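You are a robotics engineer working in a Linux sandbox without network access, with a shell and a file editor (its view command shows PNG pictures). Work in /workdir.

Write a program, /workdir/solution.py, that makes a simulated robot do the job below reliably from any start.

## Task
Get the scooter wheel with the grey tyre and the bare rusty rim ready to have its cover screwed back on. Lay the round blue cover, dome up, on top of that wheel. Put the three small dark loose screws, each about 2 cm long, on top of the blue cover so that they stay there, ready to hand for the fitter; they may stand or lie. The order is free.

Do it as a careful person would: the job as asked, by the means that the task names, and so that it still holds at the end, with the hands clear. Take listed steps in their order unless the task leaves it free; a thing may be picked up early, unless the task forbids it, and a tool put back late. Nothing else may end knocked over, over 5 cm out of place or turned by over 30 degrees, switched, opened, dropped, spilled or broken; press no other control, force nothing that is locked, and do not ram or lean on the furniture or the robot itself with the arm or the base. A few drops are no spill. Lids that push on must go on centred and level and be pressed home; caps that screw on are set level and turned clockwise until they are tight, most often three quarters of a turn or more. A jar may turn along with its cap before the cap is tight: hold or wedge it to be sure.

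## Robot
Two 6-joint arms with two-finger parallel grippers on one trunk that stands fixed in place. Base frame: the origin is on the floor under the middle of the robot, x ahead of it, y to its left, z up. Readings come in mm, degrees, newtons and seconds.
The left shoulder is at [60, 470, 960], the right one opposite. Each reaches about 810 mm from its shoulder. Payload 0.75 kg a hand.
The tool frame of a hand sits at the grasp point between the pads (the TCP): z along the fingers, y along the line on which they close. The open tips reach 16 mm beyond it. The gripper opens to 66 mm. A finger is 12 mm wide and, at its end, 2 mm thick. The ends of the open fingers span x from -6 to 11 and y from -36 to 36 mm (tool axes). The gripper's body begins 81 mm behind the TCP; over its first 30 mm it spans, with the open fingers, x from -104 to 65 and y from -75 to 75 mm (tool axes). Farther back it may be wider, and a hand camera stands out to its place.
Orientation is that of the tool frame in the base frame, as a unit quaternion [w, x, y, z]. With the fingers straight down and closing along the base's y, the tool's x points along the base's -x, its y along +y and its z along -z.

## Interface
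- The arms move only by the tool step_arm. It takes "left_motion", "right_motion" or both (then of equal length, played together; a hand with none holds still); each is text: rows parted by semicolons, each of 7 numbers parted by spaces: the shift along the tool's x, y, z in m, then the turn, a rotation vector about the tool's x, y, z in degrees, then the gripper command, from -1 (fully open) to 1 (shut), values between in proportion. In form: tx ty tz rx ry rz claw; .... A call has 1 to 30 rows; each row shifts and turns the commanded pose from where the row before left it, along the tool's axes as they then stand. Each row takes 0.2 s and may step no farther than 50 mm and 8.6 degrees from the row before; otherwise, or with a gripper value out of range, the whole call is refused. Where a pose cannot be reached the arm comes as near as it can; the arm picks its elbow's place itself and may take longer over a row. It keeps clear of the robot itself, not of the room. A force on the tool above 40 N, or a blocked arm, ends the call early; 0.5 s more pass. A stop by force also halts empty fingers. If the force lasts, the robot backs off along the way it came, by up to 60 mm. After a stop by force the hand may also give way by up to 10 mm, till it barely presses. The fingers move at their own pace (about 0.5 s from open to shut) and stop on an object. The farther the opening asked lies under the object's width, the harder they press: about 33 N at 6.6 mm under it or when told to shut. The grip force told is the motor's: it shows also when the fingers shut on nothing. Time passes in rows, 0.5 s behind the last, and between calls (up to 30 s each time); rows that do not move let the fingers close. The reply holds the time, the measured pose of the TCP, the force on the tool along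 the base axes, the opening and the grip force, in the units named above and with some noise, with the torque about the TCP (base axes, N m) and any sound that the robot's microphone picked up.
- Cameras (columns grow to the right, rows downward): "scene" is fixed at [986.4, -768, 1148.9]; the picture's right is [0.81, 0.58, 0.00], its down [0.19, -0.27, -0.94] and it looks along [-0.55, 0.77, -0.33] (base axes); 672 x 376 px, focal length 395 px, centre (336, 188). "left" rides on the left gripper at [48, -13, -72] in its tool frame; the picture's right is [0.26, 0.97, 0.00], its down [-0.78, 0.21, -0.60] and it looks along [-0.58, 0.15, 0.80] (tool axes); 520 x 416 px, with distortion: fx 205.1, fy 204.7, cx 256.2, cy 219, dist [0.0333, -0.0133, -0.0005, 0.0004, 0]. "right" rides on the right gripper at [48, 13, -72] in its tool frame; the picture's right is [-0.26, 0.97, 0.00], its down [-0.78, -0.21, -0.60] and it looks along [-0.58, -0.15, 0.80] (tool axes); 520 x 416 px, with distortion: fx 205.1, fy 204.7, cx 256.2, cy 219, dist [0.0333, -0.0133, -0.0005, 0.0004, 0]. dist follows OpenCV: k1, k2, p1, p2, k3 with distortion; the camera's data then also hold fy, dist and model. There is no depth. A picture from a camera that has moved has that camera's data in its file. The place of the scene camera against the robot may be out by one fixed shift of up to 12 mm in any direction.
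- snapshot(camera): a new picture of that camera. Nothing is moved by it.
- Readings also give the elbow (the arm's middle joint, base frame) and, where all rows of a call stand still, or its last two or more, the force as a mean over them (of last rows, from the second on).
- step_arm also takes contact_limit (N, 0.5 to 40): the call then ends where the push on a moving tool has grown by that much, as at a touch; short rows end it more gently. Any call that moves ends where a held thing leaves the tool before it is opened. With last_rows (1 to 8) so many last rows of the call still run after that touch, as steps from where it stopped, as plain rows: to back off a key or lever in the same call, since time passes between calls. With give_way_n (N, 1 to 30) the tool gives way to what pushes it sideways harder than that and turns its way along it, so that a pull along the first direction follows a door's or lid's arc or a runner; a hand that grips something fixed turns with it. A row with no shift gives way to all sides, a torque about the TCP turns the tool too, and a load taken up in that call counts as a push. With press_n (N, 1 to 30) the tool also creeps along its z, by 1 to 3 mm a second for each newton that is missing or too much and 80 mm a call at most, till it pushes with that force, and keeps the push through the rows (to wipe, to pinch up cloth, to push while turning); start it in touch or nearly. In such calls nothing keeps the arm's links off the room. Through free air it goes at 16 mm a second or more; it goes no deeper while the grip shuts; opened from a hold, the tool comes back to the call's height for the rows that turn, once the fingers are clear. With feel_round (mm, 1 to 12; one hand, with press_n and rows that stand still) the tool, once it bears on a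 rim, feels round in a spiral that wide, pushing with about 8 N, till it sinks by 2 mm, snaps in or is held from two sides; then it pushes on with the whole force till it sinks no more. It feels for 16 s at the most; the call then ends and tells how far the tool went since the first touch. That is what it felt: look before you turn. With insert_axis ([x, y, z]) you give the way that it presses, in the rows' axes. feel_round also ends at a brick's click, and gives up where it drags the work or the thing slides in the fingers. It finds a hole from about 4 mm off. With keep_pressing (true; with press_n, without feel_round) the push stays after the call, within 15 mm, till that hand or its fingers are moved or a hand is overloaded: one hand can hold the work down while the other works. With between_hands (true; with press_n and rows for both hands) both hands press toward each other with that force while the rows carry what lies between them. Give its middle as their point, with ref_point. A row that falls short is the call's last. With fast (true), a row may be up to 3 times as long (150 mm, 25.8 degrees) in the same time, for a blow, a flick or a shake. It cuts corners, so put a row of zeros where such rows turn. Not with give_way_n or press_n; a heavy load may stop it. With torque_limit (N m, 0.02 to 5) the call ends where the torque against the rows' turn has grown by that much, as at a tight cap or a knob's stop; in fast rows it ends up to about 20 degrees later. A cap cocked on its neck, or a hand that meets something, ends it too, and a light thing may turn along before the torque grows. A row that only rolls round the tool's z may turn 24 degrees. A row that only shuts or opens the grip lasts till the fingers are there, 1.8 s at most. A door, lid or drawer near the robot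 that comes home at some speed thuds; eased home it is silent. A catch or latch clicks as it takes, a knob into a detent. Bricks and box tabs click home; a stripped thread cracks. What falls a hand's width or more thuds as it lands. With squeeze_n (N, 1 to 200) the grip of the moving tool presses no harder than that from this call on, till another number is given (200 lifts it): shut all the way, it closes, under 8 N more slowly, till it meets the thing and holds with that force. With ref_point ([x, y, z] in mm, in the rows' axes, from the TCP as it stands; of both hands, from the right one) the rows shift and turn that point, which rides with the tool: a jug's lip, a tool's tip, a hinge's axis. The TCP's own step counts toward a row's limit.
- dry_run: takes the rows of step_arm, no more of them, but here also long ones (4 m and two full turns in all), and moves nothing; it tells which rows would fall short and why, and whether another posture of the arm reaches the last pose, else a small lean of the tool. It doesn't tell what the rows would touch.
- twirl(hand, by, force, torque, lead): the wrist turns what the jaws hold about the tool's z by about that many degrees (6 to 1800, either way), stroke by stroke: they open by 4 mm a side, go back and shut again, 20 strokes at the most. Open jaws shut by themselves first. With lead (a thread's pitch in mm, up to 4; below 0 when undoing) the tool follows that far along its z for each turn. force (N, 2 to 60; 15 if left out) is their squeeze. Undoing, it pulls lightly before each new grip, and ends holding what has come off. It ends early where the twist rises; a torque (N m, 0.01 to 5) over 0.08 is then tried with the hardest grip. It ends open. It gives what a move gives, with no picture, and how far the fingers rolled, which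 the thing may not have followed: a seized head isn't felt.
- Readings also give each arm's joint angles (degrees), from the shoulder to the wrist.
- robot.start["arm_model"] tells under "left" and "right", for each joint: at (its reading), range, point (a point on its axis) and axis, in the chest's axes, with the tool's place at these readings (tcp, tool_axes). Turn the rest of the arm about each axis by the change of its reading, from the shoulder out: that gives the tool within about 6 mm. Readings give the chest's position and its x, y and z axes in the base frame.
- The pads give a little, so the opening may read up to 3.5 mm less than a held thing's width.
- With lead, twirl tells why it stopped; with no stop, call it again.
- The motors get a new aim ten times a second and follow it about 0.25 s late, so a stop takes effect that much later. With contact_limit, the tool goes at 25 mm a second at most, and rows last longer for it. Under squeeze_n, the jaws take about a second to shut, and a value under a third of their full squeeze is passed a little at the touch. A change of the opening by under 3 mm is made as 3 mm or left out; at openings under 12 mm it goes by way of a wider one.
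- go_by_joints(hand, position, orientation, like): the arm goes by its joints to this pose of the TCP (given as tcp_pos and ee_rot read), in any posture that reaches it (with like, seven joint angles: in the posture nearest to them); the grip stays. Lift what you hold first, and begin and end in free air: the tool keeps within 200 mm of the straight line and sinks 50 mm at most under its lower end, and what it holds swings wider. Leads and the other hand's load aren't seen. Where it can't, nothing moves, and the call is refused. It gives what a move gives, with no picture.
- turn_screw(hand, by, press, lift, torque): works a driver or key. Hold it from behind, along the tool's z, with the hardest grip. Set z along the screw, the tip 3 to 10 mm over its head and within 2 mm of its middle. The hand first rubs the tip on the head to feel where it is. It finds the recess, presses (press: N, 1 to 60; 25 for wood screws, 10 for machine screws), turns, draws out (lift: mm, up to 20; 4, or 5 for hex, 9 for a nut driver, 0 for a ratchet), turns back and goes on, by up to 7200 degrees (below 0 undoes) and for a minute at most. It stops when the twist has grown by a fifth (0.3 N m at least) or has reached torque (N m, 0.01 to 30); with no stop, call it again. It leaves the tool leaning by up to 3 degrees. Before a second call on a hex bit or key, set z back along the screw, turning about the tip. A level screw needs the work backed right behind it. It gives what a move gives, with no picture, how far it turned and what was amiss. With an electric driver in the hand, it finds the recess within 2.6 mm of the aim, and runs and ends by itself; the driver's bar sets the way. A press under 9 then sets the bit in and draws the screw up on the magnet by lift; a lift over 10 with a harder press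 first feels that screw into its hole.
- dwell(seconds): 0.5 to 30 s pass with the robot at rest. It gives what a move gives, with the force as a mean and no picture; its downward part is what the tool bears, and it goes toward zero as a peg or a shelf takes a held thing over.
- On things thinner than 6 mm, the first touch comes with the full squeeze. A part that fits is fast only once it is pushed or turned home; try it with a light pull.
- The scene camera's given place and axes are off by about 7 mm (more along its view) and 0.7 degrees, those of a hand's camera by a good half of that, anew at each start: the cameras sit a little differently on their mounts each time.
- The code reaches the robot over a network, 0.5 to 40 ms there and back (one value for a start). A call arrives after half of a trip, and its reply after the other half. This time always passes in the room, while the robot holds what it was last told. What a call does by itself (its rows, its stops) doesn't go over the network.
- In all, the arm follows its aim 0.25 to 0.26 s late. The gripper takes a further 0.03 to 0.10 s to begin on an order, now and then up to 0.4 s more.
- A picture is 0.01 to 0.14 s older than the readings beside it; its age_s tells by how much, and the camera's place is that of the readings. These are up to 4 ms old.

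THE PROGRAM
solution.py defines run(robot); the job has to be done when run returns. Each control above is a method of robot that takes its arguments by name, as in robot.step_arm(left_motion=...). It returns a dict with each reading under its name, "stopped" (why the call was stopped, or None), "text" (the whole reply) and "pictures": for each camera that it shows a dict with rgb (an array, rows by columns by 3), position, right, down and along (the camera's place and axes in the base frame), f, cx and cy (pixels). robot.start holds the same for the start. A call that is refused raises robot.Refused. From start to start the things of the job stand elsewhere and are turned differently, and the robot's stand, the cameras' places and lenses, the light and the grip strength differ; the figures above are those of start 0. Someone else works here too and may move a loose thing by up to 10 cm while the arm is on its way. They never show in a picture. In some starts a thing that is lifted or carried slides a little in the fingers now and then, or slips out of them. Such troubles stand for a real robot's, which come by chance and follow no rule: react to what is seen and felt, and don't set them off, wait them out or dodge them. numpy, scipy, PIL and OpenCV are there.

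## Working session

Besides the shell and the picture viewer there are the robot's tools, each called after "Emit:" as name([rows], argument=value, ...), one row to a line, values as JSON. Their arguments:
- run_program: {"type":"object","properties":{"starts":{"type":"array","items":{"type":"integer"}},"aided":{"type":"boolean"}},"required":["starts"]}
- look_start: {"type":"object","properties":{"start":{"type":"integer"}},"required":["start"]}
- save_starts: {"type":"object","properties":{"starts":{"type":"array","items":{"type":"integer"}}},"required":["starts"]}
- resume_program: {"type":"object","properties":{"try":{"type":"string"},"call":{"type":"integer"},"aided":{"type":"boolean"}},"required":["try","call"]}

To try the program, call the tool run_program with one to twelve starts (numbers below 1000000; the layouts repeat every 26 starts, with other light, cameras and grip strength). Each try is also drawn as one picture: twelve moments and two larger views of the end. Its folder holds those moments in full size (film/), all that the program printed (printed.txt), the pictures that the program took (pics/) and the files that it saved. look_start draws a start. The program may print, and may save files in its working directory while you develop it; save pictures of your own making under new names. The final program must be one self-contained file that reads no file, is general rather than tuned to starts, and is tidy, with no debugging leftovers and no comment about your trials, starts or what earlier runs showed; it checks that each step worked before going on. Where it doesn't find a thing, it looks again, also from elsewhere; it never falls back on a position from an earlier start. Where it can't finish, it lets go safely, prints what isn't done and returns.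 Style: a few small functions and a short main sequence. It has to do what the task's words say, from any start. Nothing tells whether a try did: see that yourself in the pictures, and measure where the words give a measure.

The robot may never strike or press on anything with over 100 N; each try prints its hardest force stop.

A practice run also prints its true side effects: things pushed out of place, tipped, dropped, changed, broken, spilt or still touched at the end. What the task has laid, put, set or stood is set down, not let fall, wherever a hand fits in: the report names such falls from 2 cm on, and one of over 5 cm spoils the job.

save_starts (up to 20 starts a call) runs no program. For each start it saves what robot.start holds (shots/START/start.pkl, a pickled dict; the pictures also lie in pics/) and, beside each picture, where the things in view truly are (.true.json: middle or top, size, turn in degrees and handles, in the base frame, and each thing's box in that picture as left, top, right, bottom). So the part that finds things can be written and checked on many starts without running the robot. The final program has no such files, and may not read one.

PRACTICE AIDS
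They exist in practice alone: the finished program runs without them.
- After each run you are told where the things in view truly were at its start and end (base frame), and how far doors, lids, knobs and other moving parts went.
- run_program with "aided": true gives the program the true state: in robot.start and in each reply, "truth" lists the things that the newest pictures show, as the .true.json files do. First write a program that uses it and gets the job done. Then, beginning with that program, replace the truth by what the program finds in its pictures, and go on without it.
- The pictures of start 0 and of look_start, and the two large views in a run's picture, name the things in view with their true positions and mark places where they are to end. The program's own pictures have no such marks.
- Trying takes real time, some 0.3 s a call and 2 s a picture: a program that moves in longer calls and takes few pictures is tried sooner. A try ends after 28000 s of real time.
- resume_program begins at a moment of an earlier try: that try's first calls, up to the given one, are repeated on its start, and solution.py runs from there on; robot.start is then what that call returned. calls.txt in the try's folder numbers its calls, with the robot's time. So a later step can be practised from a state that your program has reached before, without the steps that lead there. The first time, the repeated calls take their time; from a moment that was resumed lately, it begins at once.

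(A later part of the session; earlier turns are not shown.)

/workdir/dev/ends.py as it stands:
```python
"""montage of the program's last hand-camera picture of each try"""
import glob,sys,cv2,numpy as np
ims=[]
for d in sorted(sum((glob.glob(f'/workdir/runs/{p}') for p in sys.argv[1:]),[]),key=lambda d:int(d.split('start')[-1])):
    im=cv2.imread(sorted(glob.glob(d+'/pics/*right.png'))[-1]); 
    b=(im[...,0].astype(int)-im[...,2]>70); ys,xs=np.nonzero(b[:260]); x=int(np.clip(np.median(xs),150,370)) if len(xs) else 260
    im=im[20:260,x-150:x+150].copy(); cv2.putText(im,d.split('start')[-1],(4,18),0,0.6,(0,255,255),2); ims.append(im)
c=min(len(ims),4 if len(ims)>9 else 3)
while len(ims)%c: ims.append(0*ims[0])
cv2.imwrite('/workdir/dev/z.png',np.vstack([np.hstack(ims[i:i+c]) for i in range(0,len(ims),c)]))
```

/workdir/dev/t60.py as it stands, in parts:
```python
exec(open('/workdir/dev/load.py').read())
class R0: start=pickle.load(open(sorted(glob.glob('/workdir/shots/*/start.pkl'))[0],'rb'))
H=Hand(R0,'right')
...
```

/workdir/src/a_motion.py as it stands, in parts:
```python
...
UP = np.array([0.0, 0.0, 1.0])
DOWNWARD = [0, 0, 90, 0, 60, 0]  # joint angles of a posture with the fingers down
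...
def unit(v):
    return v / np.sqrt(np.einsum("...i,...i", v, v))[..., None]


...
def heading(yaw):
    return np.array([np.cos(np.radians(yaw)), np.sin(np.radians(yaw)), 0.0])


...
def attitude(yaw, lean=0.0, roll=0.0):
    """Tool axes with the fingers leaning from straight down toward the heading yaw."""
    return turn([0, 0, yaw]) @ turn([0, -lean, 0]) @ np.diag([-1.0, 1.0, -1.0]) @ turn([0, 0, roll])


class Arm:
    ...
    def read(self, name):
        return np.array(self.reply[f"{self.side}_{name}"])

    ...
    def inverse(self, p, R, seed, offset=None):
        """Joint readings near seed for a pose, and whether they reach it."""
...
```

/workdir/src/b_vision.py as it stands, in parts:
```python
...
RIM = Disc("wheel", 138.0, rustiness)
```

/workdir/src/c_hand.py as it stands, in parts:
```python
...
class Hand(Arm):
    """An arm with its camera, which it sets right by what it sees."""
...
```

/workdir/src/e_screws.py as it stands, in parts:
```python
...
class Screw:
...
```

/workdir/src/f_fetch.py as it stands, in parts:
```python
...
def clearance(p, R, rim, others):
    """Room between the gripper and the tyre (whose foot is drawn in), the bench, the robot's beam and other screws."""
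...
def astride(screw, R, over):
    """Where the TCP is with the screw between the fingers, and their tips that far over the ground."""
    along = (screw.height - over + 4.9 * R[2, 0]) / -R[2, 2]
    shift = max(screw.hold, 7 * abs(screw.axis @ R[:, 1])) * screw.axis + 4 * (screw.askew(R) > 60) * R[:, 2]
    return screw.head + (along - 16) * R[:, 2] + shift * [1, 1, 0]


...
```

```bash
cd /workdir && cat > dev/t61.py <<'E'
exec(open('/workdir/dev/load.py').read())
class R0: start=pickle.load(open(sorted(glob.glob('/workdir/shots/*/start.pkl'))[0],'rb'))
H=Hand(R0,'right')
print(H.limits.T); print(H.points-H.shoulder); print(H.tool[0]-H.shoulder, H.rest)
rim=replace(RIM,centre=np.array([570,30,810.]),normal=UP)
for h in (700,715,730,745,760,775):
    for lean in (36,40,44,48,52):
        s=Screw(H.shoulder*[1,1,0]+h*heading(20)+726*UP,6,unit(heading(20)-0.2*UP),0.5)
        R=attitude(20,lean); p=astride(s,R,0); q,ok=H.inverse(p,R,DOWNWARD)
        q2,ok2=H.inverse(astride(s,R,95),R,DOWNWARD)
        if ok: print(h,lean,q,round(clearance(p,R,rim,[]),1),ok2,q2)
E
python dev/t61.py; grep -h "truly, at the start" -r runs/*/film 2>/dev/null | head -1; python - <<'E'
import glob,json,numpy as np
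S=set()
for f in glob.glob('/workdir/shots/*/pics/*.true.json')+glob.glob('/workdir/shots/*/*.true.json'):
    j=json.load(open(f)); j=j if isinstance(j,list) else j.get('things',j.get('truth',[]))
    for t in j:
        if t.get('name')=='cover screw': S.add(tuple(int(round(v/3)*3) for v in t['centre'][:2]))
S=np.array(sorted(S)); h=np.linalg.norm(S-[60,-470],axis=1); print(len(S),np.sort(h)[-14:].round())
E
```

```text
[[-174.5 -103.5    2.5 -174.5 -104.5 -174.5]
 [ 174.5   69.5  177.5  174.5  125.5  174.5]]
[[  0.    0.  -48. ]
 [  0.    0.    0. ]
 [ 49.4  58.  296.2]
 [177.7 208.5 325.6]
 [241.8 283.8 340.3]
 [241.1 283.  235.6]]
[ 240.5  282.3  140.6] [ 49.6   3.2  78.4   0.   99.1  49.5]
700 36 [20.  68.6 44.2  0.  31.2 -0. ] 3.9 True [20.  42.7 76.8  0.  24.6 -0. ]
700 40 [20.  66.5 50.7  0.  22.9 -0. ] 3.6 True [20.  39.9 84.4 -0.  15.8 -0. ]
700 44 [20.  65.1 55.8  0.  15.2 -0. ] 3.5 True [20.  37.4 91.5 -0.4  7.1  0.3]
700 48 [20.  64.3 59.9 -0.3  7.9  0.2] 3.6 True [20.  35.3 98.4 -2.4 -1.7  2.3]
700 52 [20.  64.  63.2 -7.2  0.8  7.2] -1.8 True [ 20.   33.5 105.2  -0.1 -10.7   0.1]
715 44 [20.  68.9 47.7  0.  19.5 -0. ] 4.1 True [20.  39.7 87.  -0.1  9.3  0.1]
715 48 [20.  67.7 52.6 -0.  11.8 -0. ] 3.8 True [20.  37.4 94.2 -3.   0.4  3. ]
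715 52 [20.  67.1 56.4 -1.9  4.6  1.9] -1.8 True [ 20.   35.4 101.3  -0.3  -8.7   0.2]
78 [572. 574. 581. 583. 585. 590. 592. 604. 613. 620. 623. 646. 655. 660.]
```

Emit:
run_program(starts=[640628,620899,862803,482534,211706,798214,808651,328230,664709,384460,955058,223172])

```text
start 640628: the program ran to its end; ended at 439 s after 298 calls; force stops 0; side effects: none; picture: runs/047_start640628/film.png
truly, at the start (base frame, mm): wheel cover middle [600.0, 290.0, 901.0], turned -90.0 degrees; scooter wheel middle [570.0, -20.0, 767.0], turned -90.0 degrees; cover screw middle [565.0, -279.0, 730.0], turned -29.0 degrees; cover screw middle [497.0, -306.0, 730.0], turned -127.0 degrees; cover screw middle [661.0, -344.0, 730.0], turned -125.0 degrees; old engine middle [786.0, 794.0, 852.0], turned -90.0 degrees; spark plug middle [741.0, 601.0, 926.0], turned -90.0 degrees
truly, at the end (base frame, mm): wheel cover middle [570.0, -20.0, 820.0], turned -69.0 degrees; scooter wheel middle [570.0, -20.0, 767.0], turned -90.0 degrees; cover screw middle [551.0, -57.0, 832.0], turned -29.0 degrees; grease tin middle [600.0, 290.0, 809.0], turned -90.0 degrees; clutch cover middle [556.0, -617.0, 740.0], turned -90.0 degrees; spark plug middle [741.0, 601.0, 926.0], turned -90.0 degrees
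truly, parts that move: wheel axle turns from 0 (shut) to 360 (open) degrees: 0 at the start, 0 to 0 on the way, 0 at the end

start 620899: the program ran to its end; ended at 378 s after 274 calls; force stops 0; side effects: none; picture: runs/047_start620899/film.png
truly, at the start (base frame, mm): wheel cover middle [500.0, 340.0, 901.0], turned -90.0 degrees; scooter wheel middle [470.0, 30.0, 767.0], turned -90.0 degrees; cover screw middle [490.0, -214.0, 730.0], turned -19.0 degrees; cover screw middle [397.0, -211.0, 730.0], turned -26.0 degrees; cover screw middle [514.0, -267.0, 730.0], turned 137.0 degrees; grease tin middle [500.0, 340.0, 809.0], turned -90.0 degrees
truly, at the end (base frame, mm): wheel cover middle [470.0, 30.0, 820.0], turned -71.0 degrees; scooter wheel middle [470.0, 30.0, 767.0], turned -90.0 degrees; cover screw middle [467.0, -21.0, 832.0], turned -9.0 degrees; cover screw middle [431.0, 23.0, 832.0], turned 99.0 degrees; grease tin middle [500.0, 340.0, 809.0], turned -90.0 degrees; spark plug middle [641.0, 651.0, 926.0], turned -90.0 degrees; clutch cover middle [456.0, -567.0, 740.0], turned -90.0 degrees; clutch bell middle [459.0, -686.0, 740.0], turned -90.0 degrees
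truly, parts that move: wheel axle turns from 0 (shut) to 360 (open) degrees: 0 at the start, 0 to 0 on the way, 0 at the end

start 862803: the program ran to its end; ended at 434 s after 305 calls; force stops 0; side effects: none; picture: runs/047_start862803/film.png
truly, at the start (base frame, mm): wheel cover middle [500.0, 340.0, 901.0], turned -90.0 degrees; scooter wheel middle [470.0, 30.0, 767.0], turned -90.0 degrees; cover screw middle [490.0, -214.0, 730.0], turned -19.0 degrees; cover screw middle [397.0, -211.0, 730.0], turned -26.0 degrees; cover screw middle [514.0, -267.0, 730.0], turned 137.0 degrees; spark plug middle [641.0, 651.0, 926.0], turned -90.0 degrees; old engine middle [686.0, 844.0, 852.0], turned -90.0 degrees
truly, at the end (base frame, mm): wheel cover middle [470.0, 30.0, 820.0], turned -72.0 degrees; scooter wheel middle [470.0, 30.0, 767.0], turned -90.0 degrees; cover screw middle [432.0, 29.0, 832.0], turned -91.0 degrees; cover screw middle [442.0, 1.0, 832.0], turned -46.0 degrees; cover screw middle [462.0, -17.0, 832.0], turned 172.0 degrees; grease tin middle [500.0, 340.0, 809.0], turned -90.0 degrees; spark plug middle [641.0, 651.0, 926.0], turned -90.0 degrees; clutch cover middle [456.0, -567.0, 740.0], turned -90.0 degrees; clutch bell middle [459.0, -686.0, 740.0], turned -90.0 degrees
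truly, parts that move: wheel axle turns from 0 (shut) to 360 (open) degrees: 0 at the start, 0 to 0 on the way, 0 at the end

start 482534: the program ran to its end; ended at 451 s after 306 calls; force stops 0; side effects: none; picture: runs/047_start482534/film.png
truly, at the start (base frame, mm): wheel cover middle [600.0, 240.0, 901.0], turned -90.0 degrees; scooter wheel middle [570.0, -70.0, 767.0], turned -90.0 degrees; cover screw middle [518.0, -319.0, 730.0], turned 62.0 degrees; cover screw middle [485.0, -344.0, 730.0], turned 30.0 degrees; cover screw middle [678.0, -394.0, 730.0], turned -140.0 degrees; old engine middle [786.0, 744.0, 852.0], turned -90.0 degrees; spark plug middle [741.0, 551.0, 926.0], turned -90.0 degrees
truly, at the end (base frame, mm): wheel cover middle [570.0, -70.0, 820.0], turned -72.0 degrees; scooter wheel middle [570.0, -70.0, 767.0], turned -90.0 degrees; cover screw middle [546.0, -99.0, 832.0], turned 134.0 degrees; cover screw middle [537.0, -79.0, 832.0], turned -66.0 degrees; cover screw middle [533.0, -39.0, 832.0], turned -105.0 degrees; spark plug middle [741.0, 551.0, 926.0], turned -90.0 degrees; grease tin middle [600.0, 240.0, 809.0], turned -90.0 degrees; clutch cover middle [556.0, -667.0, 740.0], turned -90.0 degrees
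truly, parts that move: wheel axle turns from 0 (shut) to 360 (open) degrees: 0 at the start, 0 to 0 on the way, 0 at the end

start 211706: the program ran to its end; ended at 378 s after 278 calls; force stops 0; side effects: none; picture: runs/047_start211706/film.png
truly, at the start (base frame, mm): wheel cover middle [600.0, 290.0, 901.0], turned -90.0 degrees; scooter wheel middle [570.0, -20.0, 767.0], turned -90.0 degrees; cover screw middle [565.0, -279.0, 730.0], turned -29.0 degrees; cover screw middle [661.0, -344.0, 730.0], turned -125.0 degrees; old engine middle [786.0, 794.0, 852.0], turned -90.0 degrees; spark plug middle [741.0, 601.0, 926.0], turned -90.0 degrees
truly, at the end (base frame, mm): wheel cover middle [570.0, -20.0, 820.0], turned -69.0 degrees; scooter wheel middle [570.0, -20.0, 767.0], turned -90.0 degrees; cover screw middle [549.0, -53.0, 832.0], turned -37.0 degrees; cover screw middle [538.0, -36.0, 832.0], turned 124.0 degrees; cover screw middle [525.0, -8.0, 832.0], turned -93.0 degrees; grease tin middle [600.0, 290.0, 809.0], turned -90.0 degrees; clutch cover middle [556.0, -617.0, 740.0], turned -90.0 degrees; spark plug middle [741.0, 601.0, 926.0], turned -90.0 degrees
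truly, parts that move: wheel axle turns from 0 (shut) to 360 (open) degrees: 0 at the start, 0 to 0 on the way, 0 at the end

start 798214: the program ran to its end; ended at 456 s after 318 calls; force stops 0; side effects: none; picture: runs/047_start798214/film.png
truly, at the start (base frame, mm): wheel cover middle [600.0, 290.0, 901.0], turned -90.0 degrees; scooter wheel middle [570.0, -20.0, 767.0], turned -90.0 degrees; cover screw middle [565.0, -279.0, 730.0], turned -29.0 degrees; cover screw middle [497.0, -306.0, 730.0], turned -127.0 degrees; cover screw middle [661.0, -344.0, 730.0], turned -125.0 degrees; old engine middle [786.0, 794.0, 852.0], turned -90.0 degrees; spark plug middle [741.0, 601.0, 926.0], turned -90.0 degrees
truly, at the end (base frame, mm): wheel cover middle [570.0, -20.0, 820.0], turned -69.0 degrees; scooter wheel middle [570.0, -20.0, 767.0], turned -90.0 degrees; cover screw middle [543.0, -52.0, 832.0], turned -23.0 degrees; cover screw middle [537.0, -34.0, 832.0], turned 128.0 degrees; cover screw middle [567.0, -61.0, 833.0], turned -14.0 degrees; grease tin middle [600.0, 290.0, 809.0], turned -90.0 degrees; clutch cover middle [556.0, -617.0, 740.0], turned -90.0 degrees; spark plug middle [741.0, 601.0, 926.0], turned -90.0 degrees
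truly, parts that move: wheel axle turns from 0 (shut) to 360 (open) degrees: 0 at the start, 0 to 0 on the way, 0 at the end

start 808651: the program ran to its end; ended at 443 s after 331 calls; force stops 0; side effects: none; picture: runs/047_start808651/film.png
truly, at the start (base frame, mm): wheel cover middle [600.0, 290.0, 901.0], turned -90.0 degrees; scooter wheel middle [570.0, -20.0, 767.0], turned -90.0 degrees; cover screw middle [526.0, -267.0, 730.0], turned -53.0 degrees; cover screw middle [480.0, -270.0, 730.0], turned -90.0 degrees; cover screw middle [562.0, -393.0, 730.0], turned 8.0 degrees; old engine middle [786.0, 794.0, 852.0], turned -90.0 degrees; spark plug middle [741.0, 601.0, 926.0], turned -90.0 degrees
truly, at the end (base frame, mm): wheel cover middle [570.0, -20.0, 820.0], turned -68.0 degrees; scooter wheel middle [570.0, -20.0, 767.0], turned -90.0 degrees; cover screw middle [549.0, -53.0, 832.0], turned -37.0 degrees; cover screw middle [535.0, -33.0, 832.0], turned -79.0 degrees; cover screw middle [577.0, -72.0, 832.0], turned -2.0 degrees; grease tin middle [600.0, 290.0, 809.0], turned -90.0 degrees; clutch cover middle [556.0, -617.0, 740.0], turned -90.0 degrees; spark plug middle [741.0, 601.0, 926.0], turned -90.0 degrees
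truly, parts that move: wheel axle turns from 0 (shut) to 360 (open) degrees: 0 at the start, 0 to 0 on the way, 0 at the end

start 328230: the program ran to its end; ended at 394 s after 290 calls; force stops 0; side effects: none; picture: runs/047_start328230/film.png
truly, at the start (base frame, mm): wheel cover middle [600.0, 340.0, 901.0], turned -90.0 degrees; scooter wheel middle [570.0, 30.0, 767.0], turned -90.0 degrees; cover screw middle [575.0, -220.0, 730.0], turned -23.0 degrees; cover screw middle [486.0, -211.0, 730.0], turned 69.0 degrees; cover screw middle [613.0, -287.0, 730.0], turned 160.0 degrees; spark plug middle [741.0, 651.0, 926.0], turned -90.0 degrees; old engine middle [786.0, 844.0, 852.0], turned -90.0 degrees
truly, at the end (base frame, mm): wheel cover middle [570.0, 30.0, 820.0], turned -66.0 degrees; scooter wheel middle [570.0, 30.0, 767.0], turned -90.0 degrees; cover screw middle [558.0, -10.0, 832.0], turned -21.0 degrees; cover screw middle [541.0, 7.0, 832.0], turned 126.0 degrees; cover screw middle [532.0, 31.0, 833.0], turned 108.0 degrees; grease tin middle [600.0, 340.0, 809.0], turned -90.0 degrees; clutch cover middle [556.0, -567.0, 740.0], turned -90.0 degrees; spark plug middle [741.0, 651.0, 926.0], turned -90.0 degrees
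truly, parts that move: wheel axle turns from 0 (shut) to 360 (open) degrees: 0 at the start, 0 to 0 on the way, 0 at the end

start 664709: the program ran to its end; ended at 366 s after 267 calls; force stops 0; side effects: none; picture: runs/047_start664709/film.png
truly, at the start (base frame, mm): wheel cover middle [500.0, 340.0, 901.0], turned -90.0 degrees; scooter wheel middle [470.0, 30.0, 767.0], turned -90.0 degrees; cover screw middle [490.0, -214.0, 730.0], turned -19.0 degrees; cover screw middle [397.0, -211.0, 730.0], turned -26.0 degrees; cover screw middle [514.0, -267.0, 730.0], turned 137.0 degrees; spark plug middle [641.0, 651.0, 926.0], turned -90.0 degrees; old engine middle [686.0, 844.0, 852.0], turned -90.0 degrees
truly, at the end (base frame, mm): wheel cover middle [470.0, 30.0, 820.0], turned -71.0 degrees; scooter wheel middle [470.0, 30.0, 767.0], turned -90.0 degrees; cover screw middle [457.0, -11.0, 832.0], turned -19.0 degrees; cover screw middle [438.0, 4.0, 832.0], turned -38.0 degrees; cover screw middle [433.0, 29.0, 832.0], turned 88.0 degrees; grease tin middle [500.0, 340.0, 809.0], turned -90.0 degrees; spark plug middle [641.0, 651.0, 926.0], turned -90.0 degrees; clutch cover middle [456.0, -567.0, 740.0], turned -90.0 degrees; clutch bell middle [459.0, -686.0, 740.0], turned -90.0 degrees
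truly, parts that move: wheel axle turns from 0 (shut) to 360 (open) degrees: 0 at the start, 0 to 0 on the way, 0 at the end

start 384460: the program ran to its end; ended at 461 s after 320 calls; force stops 0; side effects: none; picture: runs/047_start384460/film.png
truly, at the start (base frame, mm): wheel cover middle [550.0, 240.0, 901.0], turned -90.0 degrees; scooter wheel middle [520.0, -70.0, 767.0], turned -90.0 degrees; cover screw middle [542.0, -319.0, 730.0], turned -53.0 degrees; cover screw middle [459.0, -328.0, 730.0], turned -24.0 degrees; cover screw middle [624.0, -376.0, 730.0], turned -138.0 degrees; old engine middle [736.0, 744.0, 852.0], turned -90.0 degrees; spark plug middle [691.0, 551.0, 926.0], turned -90.0 degrees
truly, at the end (base frame, mm): wheel cover middle [520.0, -70.0, 820.0], turned -74.0 degrees; scooter wheel middle [520.0, -70.0, 767.0], turned -90.0 degrees; cover screw middle [472.0, -110.0, 830.0], turned 115.0 degrees; cover screw middle [490.0, -82.0, 833.0], turned -54.0 degrees; cover screw middle [500.0, -110.0, 832.0], turned -41.0 degrees; spark plug middle [691.0, 551.0, 926.0], turned -90.0 degrees; grease tin middle [550.0, 240.0, 809.0], turned -90.0 degrees; clutch cover middle [506.0, -667.0, 740.0], turned -90.0 degrees
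truly, parts that move: wheel axle turns from 0 (shut) to 360 (open) degrees: 0 at the start, 0 to 0 on the way, 0 at the end

start 955058: the program ran to its end; ended at 375 s after 271 calls; force stops 0; side effects: none; picture: runs/047_start955058/film.png
truly, at the start (base frame, mm): wheel cover middle [600.0, 240.0, 901.0], turned -90.0 degrees; scooter wheel middle [570.0, -70.0, 767.0], turned -90.0 degrees; cover screw middle [518.0, -319.0, 730.0], turned 62.0 degrees; cover screw middle [485.0, -344.0, 730.0], turned 30.0 degrees; cover screw middle [678.0, -394.0, 730.0], turned -140.0 degrees; old engine middle [786.0, 744.0, 852.0], turned -90.0 degrees; spark plug middle [741.0, 551.0, 926.0], turned -90.0 degrees
truly, at the end (base frame, mm): wheel cover middle [570.0, -70.0, 820.0], turned -72.0 degrees; scooter wheel middle [570.0, -70.0, 767.0], turned -90.0 degrees; cover screw middle [543.0, -99.0, 832.0], turned 139.0 degrees; cover screw middle [535.0, -79.0, 832.0], turned -62.0 degrees; cover screw middle [566.0, -124.0, 831.0], turned -10.0 degrees; spark plug middle [741.0, 551.0, 926.0], turned -90.0 degrees; grease tin middle [600.0, 240.0, 809.0], turned -90.0 degrees; clutch cover middle [556.0, -667.0, 740.0], turned -90.0 degrees
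truly, parts that move: wheel axle turns from 0 (shut) to 360 (open) degrees: 0 at the start, 0 to 0 on the way, 0 at the end

start 223172: the program ran to its end; ended at 440 s after 304 calls; force stops 0; side effects: none; picture: runs/047_start223172/film.png
truly, at the start (base frame, mm): wheel cover middle [600.0, 290.0, 901.0], turned -90.0 degrees; scooter wheel middle [570.0, -20.0, 767.0], turned -90.0 degrees; cover screw middle [565.0, -279.0, 730.0], turned -29.0 degrees; cover screw middle [497.0, -306.0, 730.0], turned -127.0 degrees; cover screw middle [661.0, -344.0, 730.0], turned -125.0 degrees; spark plug middle [741.0, 601.0, 926.0], turned -90.0 degrees; old engine middle [786.0, 794.0, 852.0], turned -90.0 degrees
truly, at the end (base frame, mm): wheel cover middle [570.0, -20.0, 820.0], turned -68.0 degrees; scooter wheel middle [570.0, -20.0, 767.0], turned -90.0 degrees; cover screw middle [536.0, -34.0, 832.0], turned -72.0 degrees; cover screw middle [563.0, -63.0, 832.0], turned 166.0 degrees; cover screw middle [543.0, -47.0, 832.0], turned 101.0 degrees; grease tin middle [600.0, 290.0, 809.0], turned -90.0 degrees; clutch cover middle [556.0, -617.0, 740.0], turned -90.0 degrees; spark plug middle [741.0, 601.0, 926.0], turned -90.0 degrees
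truly, parts that move: wheel axle turns from 0 (shut) to 360 (open) degrees: 0 at the start, 0 to 0 on the way, 0 at the end
```

```bash
cd /workdir && cat runs/047_*/printed.txt | head -5; python dev/ends.py '047_*'; cmp solution.py runs/047_start223172/solution.py && cmp solution.py runs/043_start2000/solution.py && echo same; grep -n 'open(\|truth\|pickle\|json\|import os' solution.py; grep -n '#' solution.py | cut -c1-150; tail -18 solution.py; python - <<'E'
import glob
n=0
for d in glob.glob('/workdir/runs/04[3-7]_start*'):
    import cv2
    f=sorted(glob.glob(d+'/pics/*right.png'))
    b=''.join('B' if ((lambda im:(im[:260,:,0].astype(int)-im[:260,:,2]>70).mean())(cv2.imread(p)))>0.25 else '.' for p in f)
    k=b[12:].count('BB')
    n+= k>4
print('tries with more than three rounds',n)
E
```

```text
same
22:DOWNWARD = [0, 0, 90, 0, 60, 0]  # joint angles of a posture with the fingers down
23:SIDEWAYS = [0, 20, 130, -50, -60, 90]  # and of one with the fingers level, one over the other
65:    # Degrees by which each joint stands beyond its command when it rises and when it falls.
76:        self.offset = np.zeros(6)  # true joint angles less their readings
460:PINCH = 106.0  # distance of the grasp point from the cover's middle
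461:HOLES = 102.7  # and of its screw holes
462:PROFILE = [0, 45, 75, 80, 133], [18, 15, 11, 6, 0]  # of the cover: radii, and its heights there over its edge
692:WHEEL_HEIGHT = 90.0  # of the rim over the bench
693:# The ways in which a screw can rest: the height of its head, and the direction from head to tip.
695:# Tours of places to look for screws from, about the rim's middle, each place with the hand's best heading and lean.
707:    hold: float = 2.0  # how far from its head it is to be taken
865:GRIPS = np.array([4.0, 10.3, 19.0])  # the fingers' gap on a screw's shank, on its head, and on its two ends
866:# Points on the half-open fingers, and on the gripper's body and camera, in the tool frame.


def run(robot):
    left, right = Hand(robot, "left"), Hand(robot, "right")
    undone = "the cover is not on the wheel, nor are the screws on the cover"
    try:
        rim = survey_wheel(right)
        cover = cover_wheel(left, right, rim)
        undone = "the screws are not all on the cover"
        cover = press_home(left, right, rim, cover)
        bring_screws(right, rim, cover)
    except (Trouble, robot.Refused) as trouble:
        print(f"Not done: {undone} ({trouble}).")
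    for hand in (left, right):
        with suppress(Trouble, robot.Refused):
            if hand.holds():
                hand.let_go()
            hand.park()
tries with more than three rounds 1
```

View /workdir/dev/z.png

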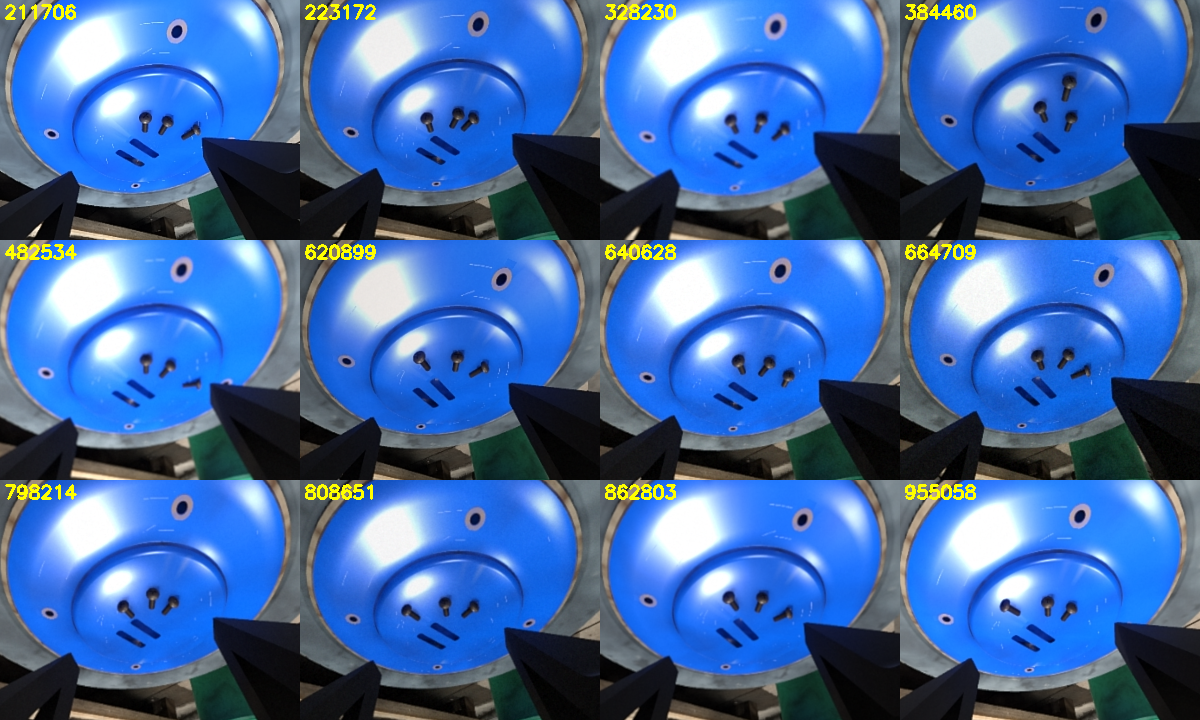

